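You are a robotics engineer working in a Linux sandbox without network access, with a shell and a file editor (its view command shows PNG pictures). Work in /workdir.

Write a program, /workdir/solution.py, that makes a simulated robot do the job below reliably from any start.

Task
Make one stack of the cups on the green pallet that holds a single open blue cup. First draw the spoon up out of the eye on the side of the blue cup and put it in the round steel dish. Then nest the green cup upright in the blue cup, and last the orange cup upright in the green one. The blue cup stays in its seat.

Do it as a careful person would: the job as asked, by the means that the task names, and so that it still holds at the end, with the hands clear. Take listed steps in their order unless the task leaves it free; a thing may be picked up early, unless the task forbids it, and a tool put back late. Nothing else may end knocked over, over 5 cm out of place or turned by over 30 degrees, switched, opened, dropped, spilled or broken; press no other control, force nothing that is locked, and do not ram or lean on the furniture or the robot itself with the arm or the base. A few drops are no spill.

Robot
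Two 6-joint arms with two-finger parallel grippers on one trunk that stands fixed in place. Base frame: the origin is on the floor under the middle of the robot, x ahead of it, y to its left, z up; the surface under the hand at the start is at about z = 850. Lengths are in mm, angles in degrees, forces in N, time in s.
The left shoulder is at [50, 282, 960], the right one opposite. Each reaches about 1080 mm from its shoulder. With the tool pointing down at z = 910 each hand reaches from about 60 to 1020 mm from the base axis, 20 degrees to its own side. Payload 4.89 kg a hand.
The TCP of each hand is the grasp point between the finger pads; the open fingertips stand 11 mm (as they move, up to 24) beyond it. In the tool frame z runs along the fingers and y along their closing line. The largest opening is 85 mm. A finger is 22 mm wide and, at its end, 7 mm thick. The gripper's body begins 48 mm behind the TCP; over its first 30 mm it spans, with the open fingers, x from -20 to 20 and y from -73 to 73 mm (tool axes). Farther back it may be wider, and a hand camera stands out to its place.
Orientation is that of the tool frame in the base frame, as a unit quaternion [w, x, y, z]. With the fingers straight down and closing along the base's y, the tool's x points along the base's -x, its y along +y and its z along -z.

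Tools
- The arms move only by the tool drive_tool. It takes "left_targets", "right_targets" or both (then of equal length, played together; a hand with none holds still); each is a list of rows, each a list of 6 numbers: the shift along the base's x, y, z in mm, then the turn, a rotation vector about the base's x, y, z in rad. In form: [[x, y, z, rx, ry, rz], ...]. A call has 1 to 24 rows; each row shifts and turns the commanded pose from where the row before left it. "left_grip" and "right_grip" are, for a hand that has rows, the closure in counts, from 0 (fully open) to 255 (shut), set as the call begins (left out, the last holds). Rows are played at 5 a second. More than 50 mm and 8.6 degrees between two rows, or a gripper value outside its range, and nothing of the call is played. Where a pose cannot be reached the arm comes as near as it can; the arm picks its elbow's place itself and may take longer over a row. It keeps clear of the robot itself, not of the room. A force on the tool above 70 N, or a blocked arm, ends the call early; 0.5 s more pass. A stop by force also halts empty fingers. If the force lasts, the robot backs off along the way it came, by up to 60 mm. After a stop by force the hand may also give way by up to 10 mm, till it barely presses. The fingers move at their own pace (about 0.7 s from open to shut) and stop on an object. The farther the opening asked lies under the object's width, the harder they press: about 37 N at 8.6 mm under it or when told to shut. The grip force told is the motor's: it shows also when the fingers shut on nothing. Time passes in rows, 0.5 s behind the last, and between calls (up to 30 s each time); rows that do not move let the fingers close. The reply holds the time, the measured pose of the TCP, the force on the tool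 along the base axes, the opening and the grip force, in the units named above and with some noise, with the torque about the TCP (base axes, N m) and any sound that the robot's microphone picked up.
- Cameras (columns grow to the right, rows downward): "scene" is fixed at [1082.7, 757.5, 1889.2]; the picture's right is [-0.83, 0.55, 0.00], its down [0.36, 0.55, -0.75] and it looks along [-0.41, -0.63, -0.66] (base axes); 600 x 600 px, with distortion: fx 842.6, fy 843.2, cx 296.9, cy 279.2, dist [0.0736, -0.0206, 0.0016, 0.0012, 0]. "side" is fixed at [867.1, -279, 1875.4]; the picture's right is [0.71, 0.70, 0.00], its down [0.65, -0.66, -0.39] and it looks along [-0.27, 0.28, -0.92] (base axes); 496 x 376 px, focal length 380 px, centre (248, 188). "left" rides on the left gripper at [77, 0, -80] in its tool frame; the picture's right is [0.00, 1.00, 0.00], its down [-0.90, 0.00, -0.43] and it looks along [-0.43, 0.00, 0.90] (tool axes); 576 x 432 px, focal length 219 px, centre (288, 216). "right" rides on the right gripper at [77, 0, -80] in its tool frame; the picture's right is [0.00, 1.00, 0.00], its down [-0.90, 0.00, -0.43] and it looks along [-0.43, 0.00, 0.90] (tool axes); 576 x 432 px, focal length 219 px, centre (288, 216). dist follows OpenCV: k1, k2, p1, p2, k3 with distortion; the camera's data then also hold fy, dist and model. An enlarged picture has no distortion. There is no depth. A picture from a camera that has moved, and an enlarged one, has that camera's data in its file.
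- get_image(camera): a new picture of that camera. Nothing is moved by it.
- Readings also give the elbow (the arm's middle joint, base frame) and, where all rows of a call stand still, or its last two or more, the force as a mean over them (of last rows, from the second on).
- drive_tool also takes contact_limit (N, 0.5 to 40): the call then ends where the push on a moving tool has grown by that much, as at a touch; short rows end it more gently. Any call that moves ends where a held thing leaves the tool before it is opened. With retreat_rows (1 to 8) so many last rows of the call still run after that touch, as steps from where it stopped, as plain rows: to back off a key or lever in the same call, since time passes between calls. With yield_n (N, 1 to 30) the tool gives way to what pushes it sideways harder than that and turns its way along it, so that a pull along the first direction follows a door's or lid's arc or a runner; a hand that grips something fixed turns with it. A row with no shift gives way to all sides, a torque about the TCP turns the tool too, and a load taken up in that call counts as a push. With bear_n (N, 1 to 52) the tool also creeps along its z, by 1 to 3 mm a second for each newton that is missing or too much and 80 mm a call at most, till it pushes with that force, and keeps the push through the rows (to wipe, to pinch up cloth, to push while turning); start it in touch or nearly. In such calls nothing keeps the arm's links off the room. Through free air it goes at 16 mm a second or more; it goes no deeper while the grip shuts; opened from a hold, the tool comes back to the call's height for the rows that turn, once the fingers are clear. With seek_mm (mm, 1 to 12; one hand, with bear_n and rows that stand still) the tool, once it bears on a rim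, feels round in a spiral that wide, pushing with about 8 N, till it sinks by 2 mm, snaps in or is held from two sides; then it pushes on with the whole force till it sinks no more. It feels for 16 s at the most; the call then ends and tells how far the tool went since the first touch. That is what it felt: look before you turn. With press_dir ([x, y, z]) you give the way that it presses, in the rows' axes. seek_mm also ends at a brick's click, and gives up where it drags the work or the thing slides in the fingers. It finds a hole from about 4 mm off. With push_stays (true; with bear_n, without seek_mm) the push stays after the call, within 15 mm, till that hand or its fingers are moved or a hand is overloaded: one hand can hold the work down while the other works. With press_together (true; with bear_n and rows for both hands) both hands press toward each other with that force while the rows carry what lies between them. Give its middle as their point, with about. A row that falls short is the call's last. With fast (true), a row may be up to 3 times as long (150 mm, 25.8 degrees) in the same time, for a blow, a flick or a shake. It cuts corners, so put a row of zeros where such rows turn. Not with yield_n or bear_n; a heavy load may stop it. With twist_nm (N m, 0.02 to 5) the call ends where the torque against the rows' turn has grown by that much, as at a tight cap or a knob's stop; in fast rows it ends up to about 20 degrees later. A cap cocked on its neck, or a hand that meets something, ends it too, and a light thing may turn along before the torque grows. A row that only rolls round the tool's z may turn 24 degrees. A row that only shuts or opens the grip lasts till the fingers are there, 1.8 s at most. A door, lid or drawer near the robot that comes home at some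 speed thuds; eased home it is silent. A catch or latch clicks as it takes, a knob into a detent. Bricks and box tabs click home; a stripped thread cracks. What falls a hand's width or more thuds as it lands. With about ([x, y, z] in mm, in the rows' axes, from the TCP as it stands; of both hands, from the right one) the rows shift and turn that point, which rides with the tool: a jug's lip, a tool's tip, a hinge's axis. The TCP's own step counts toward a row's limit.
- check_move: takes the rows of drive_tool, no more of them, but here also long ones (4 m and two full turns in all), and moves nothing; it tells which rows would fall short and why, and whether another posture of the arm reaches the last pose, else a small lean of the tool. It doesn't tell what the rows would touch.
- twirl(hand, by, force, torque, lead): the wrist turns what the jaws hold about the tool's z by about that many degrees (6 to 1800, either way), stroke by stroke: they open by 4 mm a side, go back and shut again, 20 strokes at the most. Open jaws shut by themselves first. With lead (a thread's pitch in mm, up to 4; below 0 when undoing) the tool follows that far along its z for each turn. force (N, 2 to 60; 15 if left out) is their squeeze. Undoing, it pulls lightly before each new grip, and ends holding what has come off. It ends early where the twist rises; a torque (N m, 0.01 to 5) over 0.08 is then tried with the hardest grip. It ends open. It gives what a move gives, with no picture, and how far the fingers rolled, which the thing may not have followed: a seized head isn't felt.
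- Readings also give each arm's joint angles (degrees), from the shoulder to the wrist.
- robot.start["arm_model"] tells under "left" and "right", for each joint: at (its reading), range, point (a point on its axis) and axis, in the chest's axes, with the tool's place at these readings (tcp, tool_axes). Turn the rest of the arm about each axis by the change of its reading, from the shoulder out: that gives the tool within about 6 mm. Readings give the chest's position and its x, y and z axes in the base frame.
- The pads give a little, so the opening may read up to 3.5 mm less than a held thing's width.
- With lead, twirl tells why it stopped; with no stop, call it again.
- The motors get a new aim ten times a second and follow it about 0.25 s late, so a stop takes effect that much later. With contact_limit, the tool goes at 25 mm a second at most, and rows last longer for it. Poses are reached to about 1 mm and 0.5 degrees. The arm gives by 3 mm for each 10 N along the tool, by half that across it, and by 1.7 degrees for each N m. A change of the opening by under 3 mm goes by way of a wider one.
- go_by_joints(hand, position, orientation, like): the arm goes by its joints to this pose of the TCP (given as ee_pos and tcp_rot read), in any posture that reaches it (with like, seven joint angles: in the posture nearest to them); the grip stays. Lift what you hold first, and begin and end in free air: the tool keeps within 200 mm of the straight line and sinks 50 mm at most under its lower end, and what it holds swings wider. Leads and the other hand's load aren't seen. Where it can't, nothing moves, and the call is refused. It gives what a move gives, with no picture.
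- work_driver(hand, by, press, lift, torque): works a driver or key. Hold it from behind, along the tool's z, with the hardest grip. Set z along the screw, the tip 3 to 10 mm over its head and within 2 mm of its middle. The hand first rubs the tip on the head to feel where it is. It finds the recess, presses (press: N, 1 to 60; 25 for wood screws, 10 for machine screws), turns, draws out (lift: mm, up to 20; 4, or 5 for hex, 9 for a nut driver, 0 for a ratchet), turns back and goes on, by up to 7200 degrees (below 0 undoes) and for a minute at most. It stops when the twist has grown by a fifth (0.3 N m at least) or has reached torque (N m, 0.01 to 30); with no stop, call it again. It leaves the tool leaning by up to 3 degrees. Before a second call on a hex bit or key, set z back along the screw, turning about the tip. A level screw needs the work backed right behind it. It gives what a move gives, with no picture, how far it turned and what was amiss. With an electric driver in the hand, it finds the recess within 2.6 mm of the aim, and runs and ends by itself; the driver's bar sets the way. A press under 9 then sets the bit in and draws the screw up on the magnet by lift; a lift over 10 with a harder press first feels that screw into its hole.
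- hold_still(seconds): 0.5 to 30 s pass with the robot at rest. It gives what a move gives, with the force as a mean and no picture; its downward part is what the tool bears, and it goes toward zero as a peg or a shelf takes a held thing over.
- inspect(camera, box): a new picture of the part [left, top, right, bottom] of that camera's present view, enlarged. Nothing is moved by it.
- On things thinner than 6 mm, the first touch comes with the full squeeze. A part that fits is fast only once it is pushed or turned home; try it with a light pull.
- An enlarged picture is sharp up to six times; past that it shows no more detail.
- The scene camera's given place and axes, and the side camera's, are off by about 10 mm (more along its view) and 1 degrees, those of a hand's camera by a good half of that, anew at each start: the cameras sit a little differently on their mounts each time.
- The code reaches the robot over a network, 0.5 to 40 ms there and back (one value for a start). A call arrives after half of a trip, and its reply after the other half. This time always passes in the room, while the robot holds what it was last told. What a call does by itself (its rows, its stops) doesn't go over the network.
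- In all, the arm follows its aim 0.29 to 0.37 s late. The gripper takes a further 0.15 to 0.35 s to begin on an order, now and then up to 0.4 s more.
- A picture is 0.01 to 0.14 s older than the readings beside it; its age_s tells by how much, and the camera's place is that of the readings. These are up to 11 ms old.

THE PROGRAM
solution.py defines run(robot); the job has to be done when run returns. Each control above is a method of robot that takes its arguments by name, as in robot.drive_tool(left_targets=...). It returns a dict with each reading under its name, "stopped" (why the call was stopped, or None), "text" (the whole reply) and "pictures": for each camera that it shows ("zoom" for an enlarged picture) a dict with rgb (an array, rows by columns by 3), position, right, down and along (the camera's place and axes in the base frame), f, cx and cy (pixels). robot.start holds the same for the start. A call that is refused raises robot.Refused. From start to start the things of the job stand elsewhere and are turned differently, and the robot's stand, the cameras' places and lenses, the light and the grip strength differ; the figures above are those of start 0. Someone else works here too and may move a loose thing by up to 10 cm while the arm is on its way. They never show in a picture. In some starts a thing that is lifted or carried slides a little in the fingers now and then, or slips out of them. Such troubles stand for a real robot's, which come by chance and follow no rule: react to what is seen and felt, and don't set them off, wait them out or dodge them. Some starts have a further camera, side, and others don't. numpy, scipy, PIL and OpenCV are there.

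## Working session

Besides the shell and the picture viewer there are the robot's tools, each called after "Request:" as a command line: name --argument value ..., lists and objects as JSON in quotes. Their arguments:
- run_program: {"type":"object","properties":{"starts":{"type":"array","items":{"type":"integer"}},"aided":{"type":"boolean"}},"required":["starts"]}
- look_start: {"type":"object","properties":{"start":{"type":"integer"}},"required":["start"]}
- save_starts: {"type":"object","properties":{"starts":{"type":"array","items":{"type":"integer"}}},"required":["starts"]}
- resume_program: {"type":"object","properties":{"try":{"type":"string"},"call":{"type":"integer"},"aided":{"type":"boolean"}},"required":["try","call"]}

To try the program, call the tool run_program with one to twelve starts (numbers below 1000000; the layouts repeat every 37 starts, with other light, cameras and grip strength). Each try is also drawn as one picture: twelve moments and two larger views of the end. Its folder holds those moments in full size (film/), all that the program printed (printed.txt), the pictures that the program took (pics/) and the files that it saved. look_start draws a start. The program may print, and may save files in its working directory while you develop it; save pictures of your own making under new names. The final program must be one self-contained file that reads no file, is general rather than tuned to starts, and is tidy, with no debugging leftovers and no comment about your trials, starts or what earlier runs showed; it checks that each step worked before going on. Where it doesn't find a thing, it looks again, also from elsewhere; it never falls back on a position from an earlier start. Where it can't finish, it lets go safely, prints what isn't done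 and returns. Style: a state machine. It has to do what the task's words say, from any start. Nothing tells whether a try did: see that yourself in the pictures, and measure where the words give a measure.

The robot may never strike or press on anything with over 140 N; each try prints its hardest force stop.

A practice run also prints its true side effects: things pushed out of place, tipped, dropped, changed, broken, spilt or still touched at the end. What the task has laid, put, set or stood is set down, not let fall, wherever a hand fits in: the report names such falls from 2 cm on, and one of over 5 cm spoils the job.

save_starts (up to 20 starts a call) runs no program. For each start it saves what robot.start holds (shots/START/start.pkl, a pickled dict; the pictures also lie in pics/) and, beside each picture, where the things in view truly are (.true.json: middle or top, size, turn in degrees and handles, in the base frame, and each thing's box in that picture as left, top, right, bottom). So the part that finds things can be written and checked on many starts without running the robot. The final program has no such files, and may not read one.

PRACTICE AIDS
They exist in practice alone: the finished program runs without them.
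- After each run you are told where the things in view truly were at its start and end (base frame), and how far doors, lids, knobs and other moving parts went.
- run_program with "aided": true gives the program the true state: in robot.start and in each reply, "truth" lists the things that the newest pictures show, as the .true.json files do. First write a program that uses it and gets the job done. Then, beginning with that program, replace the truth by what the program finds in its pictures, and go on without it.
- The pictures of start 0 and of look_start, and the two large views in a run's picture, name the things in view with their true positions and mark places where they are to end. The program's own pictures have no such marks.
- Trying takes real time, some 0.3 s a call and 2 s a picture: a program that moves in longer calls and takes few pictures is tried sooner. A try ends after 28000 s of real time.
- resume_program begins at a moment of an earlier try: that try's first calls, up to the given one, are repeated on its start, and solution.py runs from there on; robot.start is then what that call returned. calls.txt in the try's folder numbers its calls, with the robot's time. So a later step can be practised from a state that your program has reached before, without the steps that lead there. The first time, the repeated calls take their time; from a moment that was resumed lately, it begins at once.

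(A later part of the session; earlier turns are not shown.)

View /workdir/v/a.png

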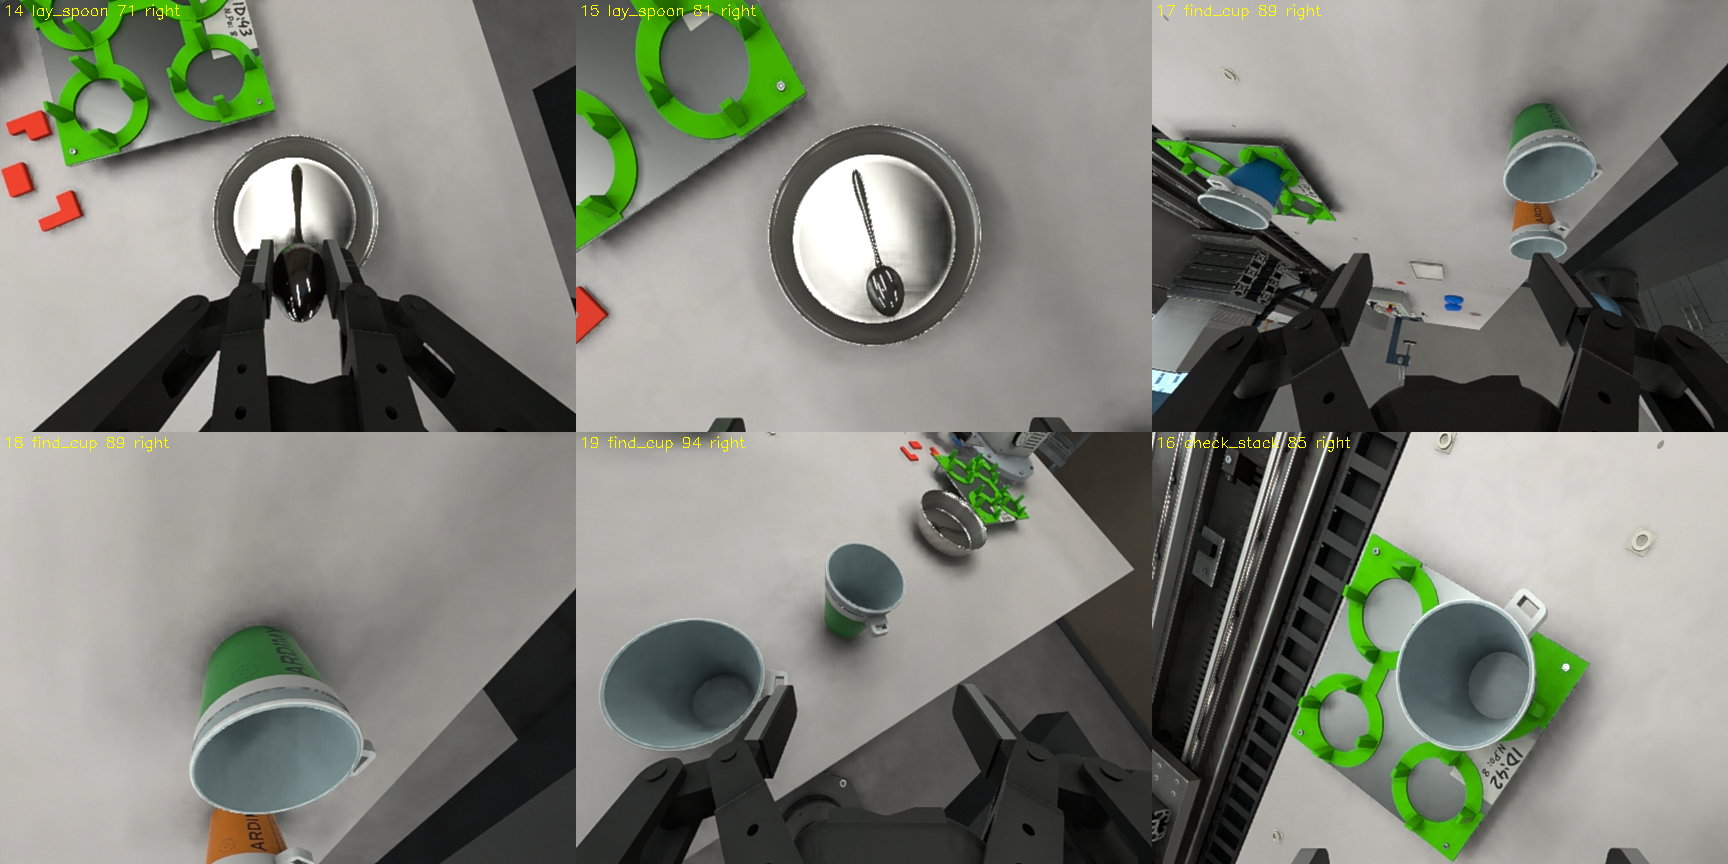

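```bash
cd /workdir && wc -l src/*.py && cat build.sh && cat src/a_base.py src/b_picture.py
```

```text
  142 src/a_base.py
   49 src/b_picture.py
  282 src/c_see.py
   45 src/collect1.py
  215 src/d_motion.py
  597 src/e_job.py
   60 src/z_dev.py
 1390 total
#!/bin/bash
# usage: build.sh [final | harness-file]
cd /workdir
cat src/a_base.py src/b_picture.py src/c_see.py src/d_motion.py src/e_job.py > solution.py
if [ "$1" != final ]; then cat src/z_dev.py $1 >> solution.py; fi
python -c "import solution"
"""Put the spoon of the blue cup in the steel dish, then nest the green and the orange cup in the blue one.

Lengths are in mm and angles in degrees, in the base frame unless a name says otherwise.
A pose is a pair (position, rotation matrix). A cup is given by the middle of its rim and by its
axis, which points from the bottom to the mouth.
"""
from enum import Enum

import cv2
import numpy as np
from scipy.ndimage import gaussian_filter, gaussian_filter1d
from scipy.optimize import least_squares, minimize
from scipy.spatial.transform import Rotation

UP = np.array([0.0, 0.0, 1.0])
TOOL_DOWN = np.diag([-1.0, 1.0, -1.0])
TABLE_ABOUT = 850.0

# The hand and the arm.
CAMERA_PLACE = np.array([77.0, 0.0, -80.0])
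CAMERA_AXES = np.array([[0.0, -0.9015, -0.4328], [1.0, 0.0, 0.0], [0.0, -0.4328, 0.9015]])
FINGERTIP = 23.5
WRIST_BEHIND_TCP = 242.0
WRIST_LINK = 100.0
SHOULDER_OFFSET = 134.0
STRETCH_RANGE = (200.0, 808.0)
ROLL_LIMIT = 168.0
WIDE_OPEN = 85.0

# For the left arm, and mirrored for the right: where it rests, and the places from which and at which it surveys.
REST_PLACE = (340.0, 560.0, 1240.0)
SWEEPS = ((((340, 200, 1290), (620, 300, 850)), ((420, 470, 1290), (600, 30, 850))),
          (((640, 230, 1290), (800, 0, 850)), ((680, 360, 1290), (400, 50, 850))),
          (((330, 120, 1290), (450, -120, 850)), ((560, 200, 1290), (560, 480, 850))))

# The cups.
CUP_HEIGHT = 95.0
RIM_RADIUS = 41.3
MOUTH_RADIUS = 39.4
BOTTOM_RADIUS = 27.4
BAND_DEPTH = 24.0
BAND_RADIUS = 37.6
EYE_DEPTH = 14.0
EYE_REACH = 58.0
WALL_TAPER = 8.3
NEST_PITCH = 24.5
SEAT_HEIGHT = 27.7
PALLET_HEIGHT = 51.0
PINCH_DEPTH = 28.0
EYE_OUTLINE = (43 + 10.5j, 55 + 10.5j, 57.2 + 9.6j, 58 + 7.5j)
SLOT_OUTLINE = (48, 48 + 6j, 54.5 + 6j)

# The spoon. Its outlines are halves, from the widest part of its bowl, with the real axis toward the bowl's tip.
BOWL_WIDTH = 29.4
BOWL_OUTLINE = (-12.5 + 11.4j, -7 + 13.8j, -1 + 14.7j, 4 + 14.2j, 11 + 12.3j, 17.5 + 8.8j, 21.8 + 4.8j, 23.3 + 1.2j)
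NECK_AND_HANDLE = (-12.5 + 11.4j, -17 + 6j, -21 + 2.8j, -30 + 2.2j, -50 + 3j, -72 + 4.5j, -83 + 3.8j, -89 + 1j)
SPOON_MIDDLE = -33.0
HANDLE_SLOPE = 10.7
BOWL_FROM_AXIS = 51.0
BOWL_ABOVE_RIM = 3.0

# The dish.
DISH_RADIUS = 74.0
DISH_HEIGHT = 42.0
DISH_FLOOR = 14.0

STACK_ORDER = ("green", "orange")
MOST_TROUBLES = 16

# Lowest hue, highest hue and least saturation; lime is the colour of the pallets.
COLOURS = {"blue": (185, 212, 0.6), "green": (112, 150, 0.3), "orange": (15, 40, 0.42), "lime": (80, 111, 0.6)}


# ---------------------------------------------------------------- geometry

def length(v):
    return np.linalg.norm(v, axis=-1)


def unit(v):
    return v / np.maximum(length(v), 1e-9)[..., None]


def dot(a, b):
    return np.sum(a * b, axis=-1)


def flat(v):
    return v * np.array([1.0, 1.0, 0.0])


def sin(angle):
    return np.sin(np.radians(angle))


def cos(angle):
    return np.cos(np.radians(angle))


def heading(angle):
    return np.stack([cos(angle), sin(angle), np.zeros(np.shape(angle))], axis=-1)


def skyward(azimuth, elevation):
    return heading(azimuth) * cos(elevation) + UP * sin(elevation)


def at_height(point, height):
    return flat(point) + height * UP


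def bearing(v):
    return np.degrees(np.arctan2(v[..., 1], v[..., 0]))


def angle_between(a, b):
    return np.degrees(np.arccos(np.clip(dot(unit(a), unit(b)), -1.0, 1.0)))


def turn(axis, angle):
    return Rotation.from_rotvec(np.multiply.outer(np.radians(angle), unit(axis))).as_matrix()


def turn_size(a, b):
    return np.degrees(Rotation.from_matrix(a @ np.swapaxes(b, -1, -2)).magnitude())


def frame(z, x):
    """The rotation with this z axis whose x axis lies nearest to x."""
    z = unit(z)
    x = unit(x - z * dot(x, z)[..., None])
    return np.stack([x, np.cross(z, x), np.broadcast_to(z, x.shape)], axis=-1)


def plane_axes(normal):
    return frame(normal, np.eye(3)[np.argmin(np.abs(normal))])


def circle(centre, axis, radius, count=24):
    return centre + radius * heading(np.arange(count) * 360.0 / count) @ plane_axes(axis).T


# ---------------------------------------------------------------- pictures

class Picture:
    """A camera picture with its projection. The mount is the camera's offset from its given place."""

    def __init__(self, data, mount=np.zeros(6)):
        self.rgb = np.ascontiguousarray(data["rgb"])
        self.size = np.array(self.rgb.shape[1::-1])
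        self.given_position = np.array(data["position"], float)
        self.given_axes = frame(np.array(data["along"], float), np.array(data["right"], float))
        self.focal = np.array([data["f"], data.get("fy", data["f"])], float)
        self.middle = np.array([data["cx"], data["cy"]], float) - 0.5
        self.radial = np.array(data.get("dist", (0.0, 0.0)), float)[:2]
        self.set_mount(mount)

    def set_mount(self, mount):
        self.position = self.given_position + self.given_axes @ mount[:3]
        self.axes = self.given_axes @ Rotation.from_rotvec(np.radians(mount[3:])).as_matrix()

    def distortion(self, xy):
        square = np.minimum(dot(xy, xy), 1.0)[..., None]
        return 1.0 + self.radial[0] * square + self.radial[1] * square ** 2

    def project(self, points):
        local = (points - self.position) @ self.axes
        xy = local[..., :2] / np.maximum(local[..., 2:], 1.0)
        return self.middle + self.focal * xy * self.distortion(xy)

    def on_plane(self, pixels, point, normal=UP):
        """Where the rays through these pixels meet a plane."""
        xy = seen = (pixels - self.middle) / self.focal
        for _ in range(3):
            xy = seen / self.distortion(xy)
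        rays = np.concatenate([xy, np.ones_like(xy[..., :1])], axis=-1) @ self.axes.T
        return self.position + rays * ((point - self.position) @ normal / (rays @ normal))[..., None]

    def shows(self, points):
        pixels = self.project(points)
        return np.all((pixels >= 0) & (pixels <= self.size - 1), axis=-1)

    def pixels_per_mm(self, point):
        return self.focal[0] / max((point - self.position) @ self.axes[:, 2], 1.0)

    def sample(self, image, grid):
        """The image's values at a two-dimensional array of points in the room."""
        pixels = np.clip(self.project(grid), -9, 9999).astype(np.float32)
        return cv2.remap(image, pixels, None, cv2.INTER_LINEAR, borderMode=cv2.BORDER_REPLICATE)
```

```bash
cd /workdir && cat src/c_see.py
```

```text
# ---------------------------------------------------------------- colours

def colour_mask(picture, colour):
    """The pixels of a colour, after the picture has been balanced on its bright grey parts."""
    rgb = cv2.blur(picture.rgb.astype(np.float32), (2, 2), anchor=(0, 0)) / 255
    some = rgb[::4, ::4].reshape(-1, 3)
    grey = some[np.argsort(some.min(axis=1))[int(0.7 * len(some)):]]
    tint = np.median(grey / np.maximum(grey.mean(axis=1, keepdims=True), 0.01), axis=0)
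    hue, saturation, value = cv2.split(cv2.cvtColor(rgb / np.clip(tint, 0.8, 1.2), cv2.COLOR_RGB2HSV))
    low, high, least = COLOURS[colour]
    mask = ((hue > low) & (hue < high) & (saturation > least) & (value > 0.08)).astype(np.uint8)
    return cv2.morphologyEx(mask, cv2.MORPH_OPEN, np.ones((3, 3), np.uint8))


def work_area(height, step):
    x, y = np.meshgrid(np.arange(140.0, 1120, step), np.arange(-640.0, 640, step))
    return np.dstack([x, y, np.full(x.shape, height)])


def coverage(picture, colour, grid, blur):
    """For each grid point the share of its surroundings that has this colour in the picture."""
    mask = colour_mask(picture, colour).astype(np.float32)
    return gaussian_filter(picture.sample(mask, grid) * picture.shows(grid), blur / length(grid[0, 1] - grid[0, 0]))


def peaks(score, grid, least, apart=90):
    """The separate high places of a score map, highest first."""
    score, found = score.copy(), []
    while score.max() > least and len(found) < 3:
        found.append(grid[np.unravel_index(score.argmax(), score.shape)])
        score[length(grid - found[-1]) < apart] = 0
    return found


def cup_spots(pictures, colour, table):
    """Where the coloured part of a cup may be, whether it stands or lies."""
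    grid = work_area(table + (70 if colour == "blue" else 38), 5)
    votes = sum(np.minimum(coverage(picture, colour, grid, 20), 0.5) for picture in pictures)
    if colour == "blue":
        votes *= sum(coverage(picture, "lime", grid, 50) for picture in pictures) > 0.2
    return peaks(gaussian_filter(votes, 2), grid, 0.3)


def pallet_cells(pictures, table):
    """Points that cover the pallets."""
    grid = work_area(table + 25, 5)
    seen = sum(picture.shows(grid) for picture in pictures)
    votes = sum(coverage(picture, "lime", grid, 12) > 0.2 for picture in pictures)
    return grid[::4, ::4][((votes > 0.55 * seen) & (seen > 1))[::4, ::4]]


# ---------------------------------------------------------------- outlines

def log_image(picture, blur):
    return cv2.GaussianBlur(np.log(picture.rgb.astype(np.float32) + 25), (0, 0), max(blur, 0.5))


def edge_field(image, faint):
    """Each pixel's edge as a complex number with twice the angle of its normal, of size up to 1."""
    rows, columns = np.gradient(image, axis=(0, 1))
    slope = columns + 1j * rows
    return np.mean(slope ** 2, axis=2) / (np.mean(np.abs(slope) ** 2, axis=2) + faint ** 2)


def outline_fit(picture, curves, blur):
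    """How well curves in the room, each a row of points, lie on the picture's edges: 1 at best."""
    blur *= picture.pixels_per_mm(curves[0, 0])
    edges = edge_field(log_image(picture, blur), 0.025 / blur)
    middles = (curves[:, 1:] + curves[:, :-1]) / 2
    found = picture.sample(np.dstack([edges.real, edges.imag]), middles) @ (1, 1j) * picture.shows(middles)
    along = np.diff(picture.project(curves) @ (1, 1j), axis=1)
    return -np.mean(np.real(found * np.exp(-2j * np.angle(along))), axis=1)


class Patch:
    """The edges of a picture, laid out on a plane."""

    def __init__(self, picture, centre, half, step, axes=np.eye(3), faint=0.02):
        line = np.arange(-round(half / step), round(half / step) + 1) * step
        self.grid = centre + line[None, :, None] * axes[:, 0] + line[:, None, None] * axes[:, 1]
        self.step = step
        image = picture.sample(log_image(picture, 0.5 * step * picture.pixels_per_mm(centre)), self.grid)
        edges = edge_field(cv2.GaussianBlur(image, (0, 0), 0.7), faint)
        self.edges = (edges * picture.shows(self.grid)).astype(np.complex64)

    def match(self, *curves):
        """How well curves, each a row of complex points in mm, fit when shifted to each grid point: 1 at best."""
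        points = np.concatenate([(curve[1:] + curve[:-1]) / 2 for curve in curves]) / self.step
        along = np.concatenate([np.diff(curve) for curve in curves])
        half = int(np.abs(points).max()) + 2
        kernel = np.zeros((2 * half + 1, 2 * half + 1), np.complex64)
        cells = np.round(points.imag).astype(int) + half, np.round(points.real).astype(int) + half
        np.add.at(kernel, cells, -along ** 2 / np.abs(along) / np.abs(along).sum())
        return sum(cv2.filter2D(part(self.edges).copy(), -1, part(kernel).copy(), borderType=cv2.BORDER_CONSTANT)
                   for part in (np.real, np.imag))

    def best(self, *curves, within=np.inf):
        """The score and the place of the best match not farther than this from the patch's middle."""
        score = self.match(*curves)
        middle = len(score) // 2
        score[length(self.grid - self.grid[middle, middle]) > within] = -1
        index = np.unravel_index(score.argmax(), score.shape)
        return score[index], self.grid[index]


def ring(radius):
    return radius * np.exp(1j * np.linspace(0, 2 * np.pi, 241))


def ring_spots(pictures, centre, half, radius):
    """Where a level ring at the centre's height shows in several pictures whose places are only roughly known."""
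    score = 0
    for picture in pictures:
        patch = Patch(picture, centre, half, radius / 18, faint=0.05)
        score = score + cv2.dilate(np.maximum(patch.match(ring(radius)), 0) ** 2, np.ones((5, 5)))
    return peaks(gaussian_filter(score, 1.5), patch.grid, 0.3)


def bare_cells(pictures, table):
    """Points around which the table looks empty."""
    votes, seen = 0, 0
    for picture in pictures:
        patch = Patch(picture, np.array([630.0, 0, table]), 480, 4.0, faint=0.05)
        shown = picture.shows(patch.grid)
        votes = votes + shown * (cv2.blur(np.abs(patch.edges), (21, 21)) < 0.03)
        seen = seen + shown
    return patch.grid[::10, ::10][(votes > 0.45 * seen)[::10, ::10]]


def find_dish(picture, guess, within):
    """The middle of the dish's rim, or None."""
    patch = Patch(picture, guess, DISH_RADIUS + within + 5, 1.5, faint=0.03)
    score, centre = patch.best(ring(DISH_RADIUS), ring(DISH_RADIUS - 3), within=within)
    return centre if score > 0.4 else None


def mouth_edge(picture, rim, axis, width):
    """Pixels on the edge where the dark inside of a cup ends at its bright rim."""
    radii = MOUTH_RADIUS + np.arange(-width - 1, width + 1, 0.1)
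    spokes = circle(np.zeros(3), axis, 1.0, 90)
    grid = rim + spokes[:, None] * radii[:, None]
    image = np.log(picture.rgb.astype(np.float32).mean(axis=2) + 10)
    strip = gaussian_filter1d(picture.sample(image, grid), 0.7, axis=0, mode="wrap")
    rise = gaussian_filter1d(strip, 3.5, axis=1, order=1)[:, 10:-10] * 10
    strong = np.maximum(0.4 * rise.max(axis=1, keepdims=True), 0.03)
    crest = (rise[:, 1:-1] > strong) & (rise[:, 1:-1] >= rise[:, :-2]) & (rise[:, 1:-1] >= rise[:, 2:])
    points = grid[np.arange(len(grid)), crest.argmax(axis=1) + 11]
    return picture.project(points[crest.any(axis=1) & picture.shows(points)])


def mouth_misfit(picture, pixels, rim, axis=UP):
    return length(picture.on_plane(pixels, rim, axis) - rim) - MOUTH_RADIUS


def fit_mouth(picture, rim, axis, may_tilt=False):
    """Refine a cup's pose on its mouth. Returns the share of the mouth that fits, the rim, the axis and the pixels."""
    for width in (4.0, 2.5, 2.0):
        pixels = mouth_edge(picture, rim, axis, width)
        if len(pixels) < 20:
            return 0.0, rim, axis, pixels
        sideways = plane_axes(axis)[:, :2] / 57.3 * may_tilt

        def misfit(x):
            return np.append(mouth_misfit(picture, pixels, rim + x[:3], unit(axis + sideways @ x[3:])), x / 30)

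        x = least_squares(misfit, np.zeros(5), loss="cauchy", f_scale=0.3).x
        rim, axis = rim + x[:3], unit(axis + sideways @ x[3:])
    good = np.abs(mouth_misfit(picture, pixels, rim, axis)) < 0.7
    return good.sum() / 90, rim, axis, pixels[good]


def find_mouth(picture, guess, within, depths=(0,), axis=UP, may_tilt=False):
    """Search for an open cup near a guess, at several depths along its axis, and fit it."""
    tries = [Patch(picture, guess + depth * axis, RIM_RADIUS + within + 5, 1.0, plane_axes(axis))
             .best(ring(MOUTH_RADIUS), ring(RIM_RADIUS), within=within) for depth in depths]
    tries.sort(key=lambda found: -found[0])
    return max((fit_mouth(picture, rim, axis, may_tilt) for _, rim in tries[:3]), key=lambda fit: fit[0])


def fit_mount(sightings, rim):
    """The camera's mount and the rim's middle that explain one standing cup in several pictures."""

    def misfit(x):
        errors = []
        for picture, pixels in sightings:
            picture.set_mount(x[:6])
            errors.append(mouth_misfit(picture, pixels, x[6:9]) - x[9])
        return np.concatenate(errors + [x[:3] / 20, x[3:6] / 2, x[9:] * 2])

    result = least_squares(misfit, np.r_[np.zeros(6), rim, 0], loss="soft_l1", f_scale=0.3)
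    return result.x[:6], result.x[6:9], np.median(np.abs(misfit(result.x)))


def polyline(corners, spacing=1.0):
    corners = np.array(corners)
    reach = np.append(0, np.cumsum(np.abs(np.diff(corners))))
    return np.interp(np.arange(0, reach[-1], spacing), reach, corners)


def mirrored(half):
    """A curve that is even about the real axis, from its one half."""
    return polyline(list(half) + list(np.conj(half))[::-1])


def eye_fit(picture, rim, azimuths):
    """How well the top of a cup's eye, with its slot, fits at these azimuths."""
    outward, sideways = heading(azimuths)[:, None], heading(azimuths + 90)[:, None]
    return np.mean([outline_fit(picture, rim - EYE_DEPTH * UP + curve.real[:, None] * outward
                                + curve.imag[:, None] * sideways, 0.6)
                    for curve in (mirrored(EYE_OUTLINE), mirrored(SLOT_OUTLINE))], axis=0)


def bowl_fit(picture, widest, azimuths, blur):
    """How well the bowl of the standing spoon fits, given the middle of its widest part and where it faces."""
    curve = mirrored(BOWL_OUTLINE)
    sideways = heading(azimuths + 90)[..., None, :]
    return outline_fit(picture, widest[:, None] + curve.real[:, None] * UP + curve.imag[:, None] * sideways, blur)


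def find_lying_spoon(picture, centre, within):
    """The score, the middle and the heading (toward the bowl) of the best fit of a spoon on a level surface."""
    bowl = mirrored(BOWL_OUTLINE) - SPOON_MIDDLE
    handle = mirrored(NECK_AND_HANDLE) - SPOON_MIDDLE

    def search(patch, angles, within):
        spins = np.exp(1j * np.radians(angles))
        return max(((*patch.best(bowl * spin, handle * spin, within=within), angle)
                    for spin, angle in zip(spins, angles)), key=lambda found: found[0])

    _, middle, angle = search(Patch(picture, centre, within + 60, 1.6, faint=0.04), np.arange(0, 360, 4), within)
    return search(Patch(picture, middle, 70, 0.8, faint=0.03), angle + np.arange(-4, 5), 6)


def band_shape(picture, rim, axis, corner, shape, scale):
    """The coloured band of a cup as the picture would show it, on a scaled cutting of the picture."""
    spokes = circle(np.zeros(3), axis, 1.0, 16)
    depths = np.array([0, BAND_DEPTH, BAND_DEPTH, CUP_HEIGHT])[:, None, None]
    radii = np.array([RIM_RADIUS, BAND_RADIUS + 2, BAND_RADIUS, BOTTOM_RADIUS])[:, None, None]
    rings = (picture.project(rim - depths * axis + radii * spokes) - corner) * scale
    rings = np.clip(rings * 16, -2e4, 2e4).astype(np.int32)
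    image = np.zeros(shape, np.uint8)
    cv2.fillConvexPoly(image, cv2.convexHull(rings[2:].reshape(-1, 2)), 255, cv2.LINE_AA, 4)
    depth = (rim - picture.position) @ axis
    if not BAND_DEPTH < depth < CUP_HEIGHT:
        cover = rings[:2] if depth <= BAND_DEPTH else rings[3]
        cv2.fillConvexPoly(image, cv2.convexHull(cover.reshape(-1, 2)), 0, cv2.LINE_AA, 4)
    return image


def fit_cup(pictures, colour, guess):
    """The overlap (1 at best), rim and axis of the cup that explains its colour in pictures from several sides."""
    cuttings = []
    for picture in pictures:
        scale = 0.6 / picture.pixels_per_mm(guess)
        corner = picture.project(guess) - 80 / scale
        mask = cv2.blur(colour_mask(picture, colour) * 255, (int(1 / scale) | 1,) * 2)
        mask = cv2.warpAffine(mask, scale * np.column_stack([np.eye(2), -corner]), (160, 160))
        cuttings.append((picture, corner, scale, cv2.morphologyEx(mask, cv2.MORPH_CLOSE, np.ones((7, 7)))))

    def cup(x, start):
        axis = unit(start + plane_axes(start)[:, :2] @ x[3:] / 57.3)
        return x[:3] + 58 * axis, axis

    def misfit(x, start):
        overlaps = []
        for picture, corner, scale, mask in cuttings:
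            shape = band_shape(picture, *cup(x, start), corner, mask.shape, scale)
            overlaps.append(cv2.sumElems(cv2.min(shape, mask))[0] / (cv2.sumElems(cv2.max(shape, mask))[0] + 1))
        return 1 - np.mean(overlaps)

    def improve(x, start, size, rounds):
        simplex = x + size * np.vstack([np.zeros(5), np.diag([1, 1, 0.6, 1.5, 1.5])])
        result = minimize(misfit, x, (start,), "Nelder-Mead", options={"initial_simplex": simplex, "maxfev": rounds})
        return result.fun, result.x, start

    middle = np.append(guess, (0, 0))
    starts = [UP, -UP] + list(heading(np.arange(0, 360, 45)) + np.tan(np.radians(WALL_TAPER)) * UP)
    fits = sorted((improve(middle, unit(start), 12, 90) for start in starts), key=lambda fit: fit[0])
    error, x, start = min((improve(x, start, 5, 250) for _, x, start in fits[:3]), key=lambda fit: fit[0])
    return (1 - error, *cup(x, start))
```

```bash
cd /workdir && cat src/d_motion.py src/z_dev.py
```

```text
# ---------------------------------------------------------------- arms and free space

class Arm:
    """One arm: its readings, its reach, its moves and its camera."""

    def __init__(self, robot, name):
        self.robot, self.name = robot, name
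        self.side = 1.0 if name == "left" else -1.0
        self.base = np.add(robot.start["chest position"], robot.start["arm_model"][name]["point"][0])
        self.reply = robot.start
        self.aim = self.pose
        self.mount = np.zeros(6)
        self.calibrated = False

    @property
    def pose(self):
        w, x, y, z = self.reply[self.name + "_tcp_rot"]
        return np.array(self.reply[self.name + "_ee_pos"], float), Rotation.from_quat([x, y, z, w]).as_matrix()

    @property
    def opening(self):
        return self.reply[self.name + "_gripper_width"]

    def posture(self, position, rotation):
        """Shoulder azimuth, stretch, wrist pitch, wrist roll and the two wrist points of tool poses."""
        z = rotation[..., 2]
        wrist = position - WRIST_BEHIND_TCP * z
        span = wrist - self.base
        offset = np.arcsin(np.minimum(SHOULDER_OFFSET / length(flat(span)), 1.0))
        azimuth = bearing(span) + self.side * np.degrees(offset)
        ahead = heading(azimuth)
        link = unit(np.cross(z, np.cross(UP, ahead)))
        inner = span - WRIST_LINK * link
        stretch = np.hypot(dot(inner, ahead), inner[..., 2])
        pitch = np.degrees(np.arctan2(link[..., 2], dot(link, ahead)))
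        x = rotation[..., 0]
        roll = np.degrees(np.arctan2(dot(np.cross(x, link), z), -dot(link, x)))
        return azimuth, stretch, pitch, roll, wrist, self.base + inner

    def strain(self, position, rotation):
        """Zero for easy poses, growing toward the limits of the arm and infinite beyond them."""
        _, stretch, pitch, roll, wrist, _ = self.posture(position, rotation)
        feasible = ((stretch > STRETCH_RANGE[0]) & (stretch < STRETCH_RANGE[1]) & (np.abs(roll) < ROLL_LIMIT)
                    & (pitch > -50) & (pitch < 75) & (wrist[..., 0] > 200))
        strain = (np.maximum(stretch - 740, 0) + np.maximum(330 - stretch, 0) / 2
                  + np.maximum(np.abs(roll) - 120, 0) + np.maximum(-pitch - 15, 0) * 2)
        return np.where(feasible, strain, np.inf)

    def spheres(self, position, rotation, opening, load=()):
        """Spheres (x, y, z, radius) that cover the hand, its load and the wrist at tool poses."""
        half = opening / 2
        finger = [(0, half + 4, 5, 12), (0, half + 9, -15, 14), (0, half + 14, -36, 17), (0, half / 2 + 30, -62, 21)]
        body = [(0, 0, -85, 40), (0, 0, -125, 48), (0, 0, -170, 48), (82, 0, -92, 30), (55, 0, -125, 25)]
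        parts = np.vstack([finger, np.multiply(finger, (1, -1, 1, 1)), body, *load])
        centres = position[..., None, :] + parts[:, :3] @ np.swapaxes(rotation, -1, -2)
        wrist = np.stack(self.posture(position, rotation)[4:], axis=-2)
        radii = np.broadcast_to(np.append(parts[:, 3], (65, 65))[:, None], centres.shape[:-2] + (len(parts) + 2, 1))
        return np.concatenate([np.concatenate([centres, wrist], axis=-2), radii], axis=-1)

    def line(self, start, goal, step):
        """Poses along a straight line. The tool turns the way round that the wrist roll allows."""
        begin, end = self.posture(*start), self.posture(*goal)
        yaw = (end[0] - end[3]) - (begin[0] - begin[3])
        rest = Rotation.from_matrix(turn(UP, -yaw) @ goal[1] @ start[1].T).as_rotvec()
        angle = abs(yaw) + np.degrees(length(rest))
        count = int(np.ceil(max(length(goal[0] - start[0]) / step, angle / 8, 1)))
        share = np.linspace(0, 1, count + 1)
        rotations = turn(UP, yaw * share) @ Rotation.from_rotvec(np.outer(share, rest)).as_matrix() @ start[1]
        return start[0] + np.outer(share, goal[0] - start[0]), rotations

    def follow(self, positions, rotations, opening=None, rest=1, **options):
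        """Drive through these poses. True if the last one was reached."""
        rows, previous = [], self.aim
        for pose in zip(positions, rotations):
            row = np.append(pose[0] - previous[0], Rotation.from_matrix(pose[1] @ previous[1].T).as_rotvec())
            if np.abs(row).max() > 1e-6:
                count = int(np.ceil(max(length(row[:3]) / 42, np.degrees(length(row[3:])) / 8.4)))
                rows += [(row / count).tolist()] * count
            previous = pose
        rows += [[0.0] * 6] * rest
        if opening is not None:
            options[self.name + "_grip"] = int(np.clip(round(255 - 3 * opening), 0, 255))
        for first in range(0, len(rows), 24):
            self.reply = self.robot.drive_tool(**{self.name + "_targets": rows[first:first + 24]}, **options)
            if self.reply["stopped"]:
                break
        position, rotation = self.pose
        arrived = (not self.reply["stopped"] and length(position - previous[0]) < 5
                   and turn_size(rotation, previous[1]) < 3)
        self.aim = previous if arrived else (position, rotation)
        return arrived

    def move(self, position, rotation=None, step=25, **options):
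        goal = position, self.aim[1] if rotation is None else rotation
        return self.follow(*self.line(self.aim, goal, step), **options)

    def shift(self, offset, **options):
        return self.move(self.aim[0] + offset, **options)

    def grip(self, opening):
        self.move(*self.aim, opening=opening, rest=4)

    def picture(self):
        return Picture(self.robot.get_image(camera=self.name)["pictures"][self.name], self.mount)

    def close_up(self, centre, radius):
        """An enlarged picture of a ball-shaped region."""
        position, rotation = self.pose
        local = ((centre - position) @ rotation - CAMERA_PLACE) @ CAMERA_AXES
        corners = local + radius * np.vstack([circle(np.zeros(3), unit(local), 1.1), unit(local)])
        pixels = (288, 216) + 218.6 * corners[:, :2] / np.maximum(corners[:, 2:], 10)
        low = np.clip(pixels.min(axis=0), 0, (476, 352))
        high = np.clip(pixels.max(axis=0), low + (100, 80), (576, 432))
        reply = self.robot.inspect(camera=self.name, box=[int(value) for value in (*low, *high)])
        return Picture(reply["pictures"]["zoom"], self.mount)


class Room:
    """The table and the things on it, each as upright cylinders (x, y, radius, top)."""

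    def __init__(self):
        self.table = TABLE_ABOUT
        self.things = {}

    def put(self, name, centres, radius, height):
        """Note a thing, with its height above the table."""
        centres = np.reshape(centres, (-1, 3))
        self.things[name] = np.column_stack([centres[:, :2], np.full((len(centres), 2), (radius, self.table + height))])

    def remove(self, name):
        self.things.pop(name, None)

    def gaps(self, spheres, ignore):
        """Sideways and upward distances from the middles of spheres to every cylinder."""
        table = 0, 0, 1e4, 0 if "table" in ignore else self.table
        cylinders = np.vstack([table] + [thing for name, thing in self.things.items() if name not in ignore])
        offsets = spheres[..., None, :2] - cylinders[:, :2]
        return length(offsets) - cylinders[:, 2], spheres[..., None, 2] - cylinders[:, 3]

    def clearance(self, spheres, ignore=()):
        """The least distance of a set of spheres from the things, below zero where they overlap."""
        aside, above = self.gaps(spheres, ignore)
        outside = np.hypot(np.maximum(aside, 0), np.maximum(above, 0))
        return np.min(outside + np.minimum(np.maximum(aside, above), 0) - spheres[..., 3:], axis=(-1, -2))

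    def lift_needed(self, spheres, margin):
        aside, above = self.gaps(spheres, ())
        square = (spheres[..., 3:] + margin) ** 2 - np.maximum(aside, 0) ** 2
        lift = np.where(square > 0, np.sqrt(np.abs(square)) - above, 0)
        return np.maximum(lift.max(axis=(-1, -2)), 0)

    def cost(self, arm, poses, opening, ignore=()):
        """How hard it is for the arm to go through these poses: infinite if it cannot."""
        positions, rotations = (np.array(part) for part in zip(*poses))
        strain = arm.strain(positions, rotations).max()
        spheres = arm.spheres(positions, rotations, opening)
        if not np.isfinite(strain) or np.min(spheres[..., 2] - spheres[..., 3]) < self.table - 5:
            return np.inf
        gap = self.clearance(spheres, ("table", arm.name, *ignore)).min()
        roll = abs(arm.posture(*poses[0])[3] - arm.posture(*arm.aim)[3])
        return strain + 4 * max(30 - gap, 0) + 20 * max(5 - gap, 0) + 0.1 * roll if gap > -25 else np.inf

    def route(self, arm, goal, opening, load, step):
        """The cheapest free path to a pose, going round things or over them, or None."""
        straight, rotations = arm.line(arm.aim, goal, step)
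        share = np.linspace(0, 1, len(straight))
        aside = np.outer(np.sin(np.pi * share), unit(np.cross(UP, goal[0] - arm.aim[0])))
        slope = np.abs(np.subtract.outer(share, share)) * step * len(share)
        best, lowest = None, np.inf
        for margin in (25, 12, 4):
            for swerve in (0, 50, -50, 100, -100, 150, -150):
                positions = straight + swerve * aside
                lift = self.lift_needed(arm.spheres(positions, rotations, opening, load), margin)
                lift = np.max(lift - slope, axis=1)
                positions = positions + np.outer(lift, UP)
                strain = arm.strain(positions[1:], rotations[1:]).max()
                cost = abs(swerve) / 3 + lift.mean() + lift.max() + strain / 2 + (25 - margin) * 10
                if cost < lowest:
                    best, lowest = (np.vstack([positions, goal[0]]), np.vstack([rotations, [goal[1]]])), cost
        return best

    def travel(self, arm, goal, opening=None, load=()):
        """Move the hand through free air. True if it got there."""
        path = self.route(arm, goal, max(arm.opening, opening or 0), load, 25 if len(load) else 40)
        return path is not None and arm.follow(*path, opening=opening, rest=2)

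    def viewpoints(self, arm, target, toward, distance, roll):
        """Free tool poses whose camera sees the target, past the fingers, from about this direction; best first."""
        directions = np.vstack([toward, UP] + [skyward(np.arange(0, 360, 20.0), up) for up in (78, 64, 50, 36)])
        spins = turn(UP, np.arange(0, 360, 15.0))
        wanted = arm.posture(*arm.aim)[3] if roll is None else roll
        options = []
        for direction in directions[angle_between(directions, toward) < 50]:
            sight_line = np.column_stack([target + np.outer(np.arange(110, distance, 20), direction),
                                          np.full(len(np.arange(110, distance, 20)), 20)])
            bias = 4 * angle_between(direction, toward) + 150 * (self.clearance(sight_line) < 0)
            for across in (0, 24, -24):
                in_tool = CAMERA_AXES @ unit(np.array([np.tan(np.radians(across)), -0.28, 1.0]))
                rotations = plane_axes(-direction) @ spins @ plane_axes(in_tool).T
                positions = target + distance * direction - rotations @ CAMERA_PLACE
                cost = (bias + arm.strain(positions, rotations) + abs(across) / 2
                        + np.abs(arm.posture(positions, rotations)[3] - wanted) * (0.2 if roll is None else 1.0)
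                        + np.maximum(angle_between(rotations[..., 2], -UP) - 30, 0))
                options += [(cost[i], positions[i], rotations[i]) for i in np.flatnonzero(np.isfinite(cost))]
        for _, position, rotation in sorted(options, key=lambda option: option[0]):
            spheres = arm.spheres(position, rotation, WIDE_OPEN)
            if self.clearance(spheres) > 25 and np.min(spheres[:, 2] - spheres[:, 3]) > self.table + 105:
                yield position, rotation

    def face(self, arm, target, toward, distance, roll=None):
        """Bring the open hand's camera to a viewpoint of the target. True if it got there."""
        poses = zip(range(8), self.viewpoints(arm, target, toward, distance, roll))
        return any(self.travel(arm, pose, WIDE_OPEN) for _, pose in poses)




# ======== development logging (not part of the final program)
import pickle as _pk, builtins as _bi, traceback as _tb, time as _tm
_D = dict(log=[], f=None, t=0, robot=None, n=0)
def _w(*a):
    _D['f'].write(f"[{_D['t']:.1f}] " + ' '.join(str(x) for x in a) + '\n'); _D['f'].flush()
def print(*a):
    _w('PRINT', *a); _bi.print(*a)
def _fmt(x):
    if isinstance(x, Picture): return f'pic{getattr(x, "idx", "?")}'
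    if isinstance(x, np.ndarray): return str(np.round(x, 2 if np.abs(x).max(initial=0) < 30 else 1).tolist()) if x.size < 8 else f'arr{x.shape}max{x.max():.2f}'
    if isinstance(x, (list, tuple)): return '(' + ','.join(_fmt(y) for y in x[:8]) + ')'
    if isinstance(x, (float, np.floating)): return f'{x:.2f}'
    return str(x)[:40]
def _trace(owner, name, skip=0):
    f = owner[name] if isinstance(owner, dict) else getattr(owner, name)
    def g(*a, **k):
        r = f(*a, **k); _w('  ', name, _fmt(a[skip:skip + 2]), '->', _fmt(r)); return r
    if isinstance(owner, dict): owner[name] = g
    else: setattr(owner, name, g)
for _n in 'find_mouth fit_mount fit_cup find_dish find_lying_spoon bowl_fit eye_fit cup_spots ring_spots'.split(): _trace(globals(), _n)
for _n in 'measure_hold note'.split(): _trace(Job, _n, 1)
_pi = Picture.__init__
def _pinit(s, data, *a):
    _pi(s, data, *a); s.idx = data.get('idx')
    if s.idx is not None: _D['log'][s.idx]['mount'] = a[0] if a else np.zeros(6)
Picture.__init__ = _pinit
_fo = Arm.follow
def _follow(s, P, R, **k):
    r = _fo(s, P, R, **k); y = s.reply
    _w('    go', s.name, np.round(P[-1]).tolist(), 'n', len(P), 'err', np.round(s.pose[0] - P[-1], 1).tolist(), 'post', np.round(s.posture(*s.pose)[1:4]).tolist(), 'w', s.opening, y[s.name + '_grasp_force'], (y['stopped'] or '')[:90], 'THUD' * ('thud' in y['text']))
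    return r
Arm.follow = _follow
def _state(name):
    f = getattr(Job, name)
    def g(s):
        _w('STATE', name); _D['state'] = name; return f(s)
    setattr(Job, name, g)
for _s in State: _state(_s.name.lower())
class _Proxy:
    def __init__(s, r): s._r = r; s.start = r.start; s.Refused = r.Refused
    def __getattr__(s, n):
        f = getattr(s._r, n)
        def g(**k):
            y = f(**k); _D['n'] += 1
            if 'time' in y: _D['t'] = y['time']
            for c, p in y.get('pictures', {}).items():
                d = dict(p); d['png'] = cv2.imencode('.png', d.pop('rgb'))[1]; p['idx'] = len(_D['log'])
                _D['log'].append(dict(pic=d, tag=f"{_D.get('state')} {_D['t']:.0f}", arm=k.get('camera'), truth=y.get('truth'), call=_D['n']))
                if y.get('truth') and c == 'zoom':
                    _w('      truth', p['idx'], [(t['name'][:3], t['centre'], t['yaw'], t['tilt']) for t in y['truth'] if t['name'] in ('cup', 'coffee spoon', 'steel parts dish')])
            return y
        return g
def _harness(job): job.run()
def run(robot):
    _D.update(log=[], f=open('dbg.txt', 'w'), t=0, n=0)
    try: _harness(Job(_Proxy(robot)))
    except Exception: _w(_tb.format_exc()); raise
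    finally: _pk.dump(dict(log=_D['log'], start={k: v for k, v in robot.start.items() if k != 'pictures'}), open('log.pkl', 'wb')); _D['f'].close()
```

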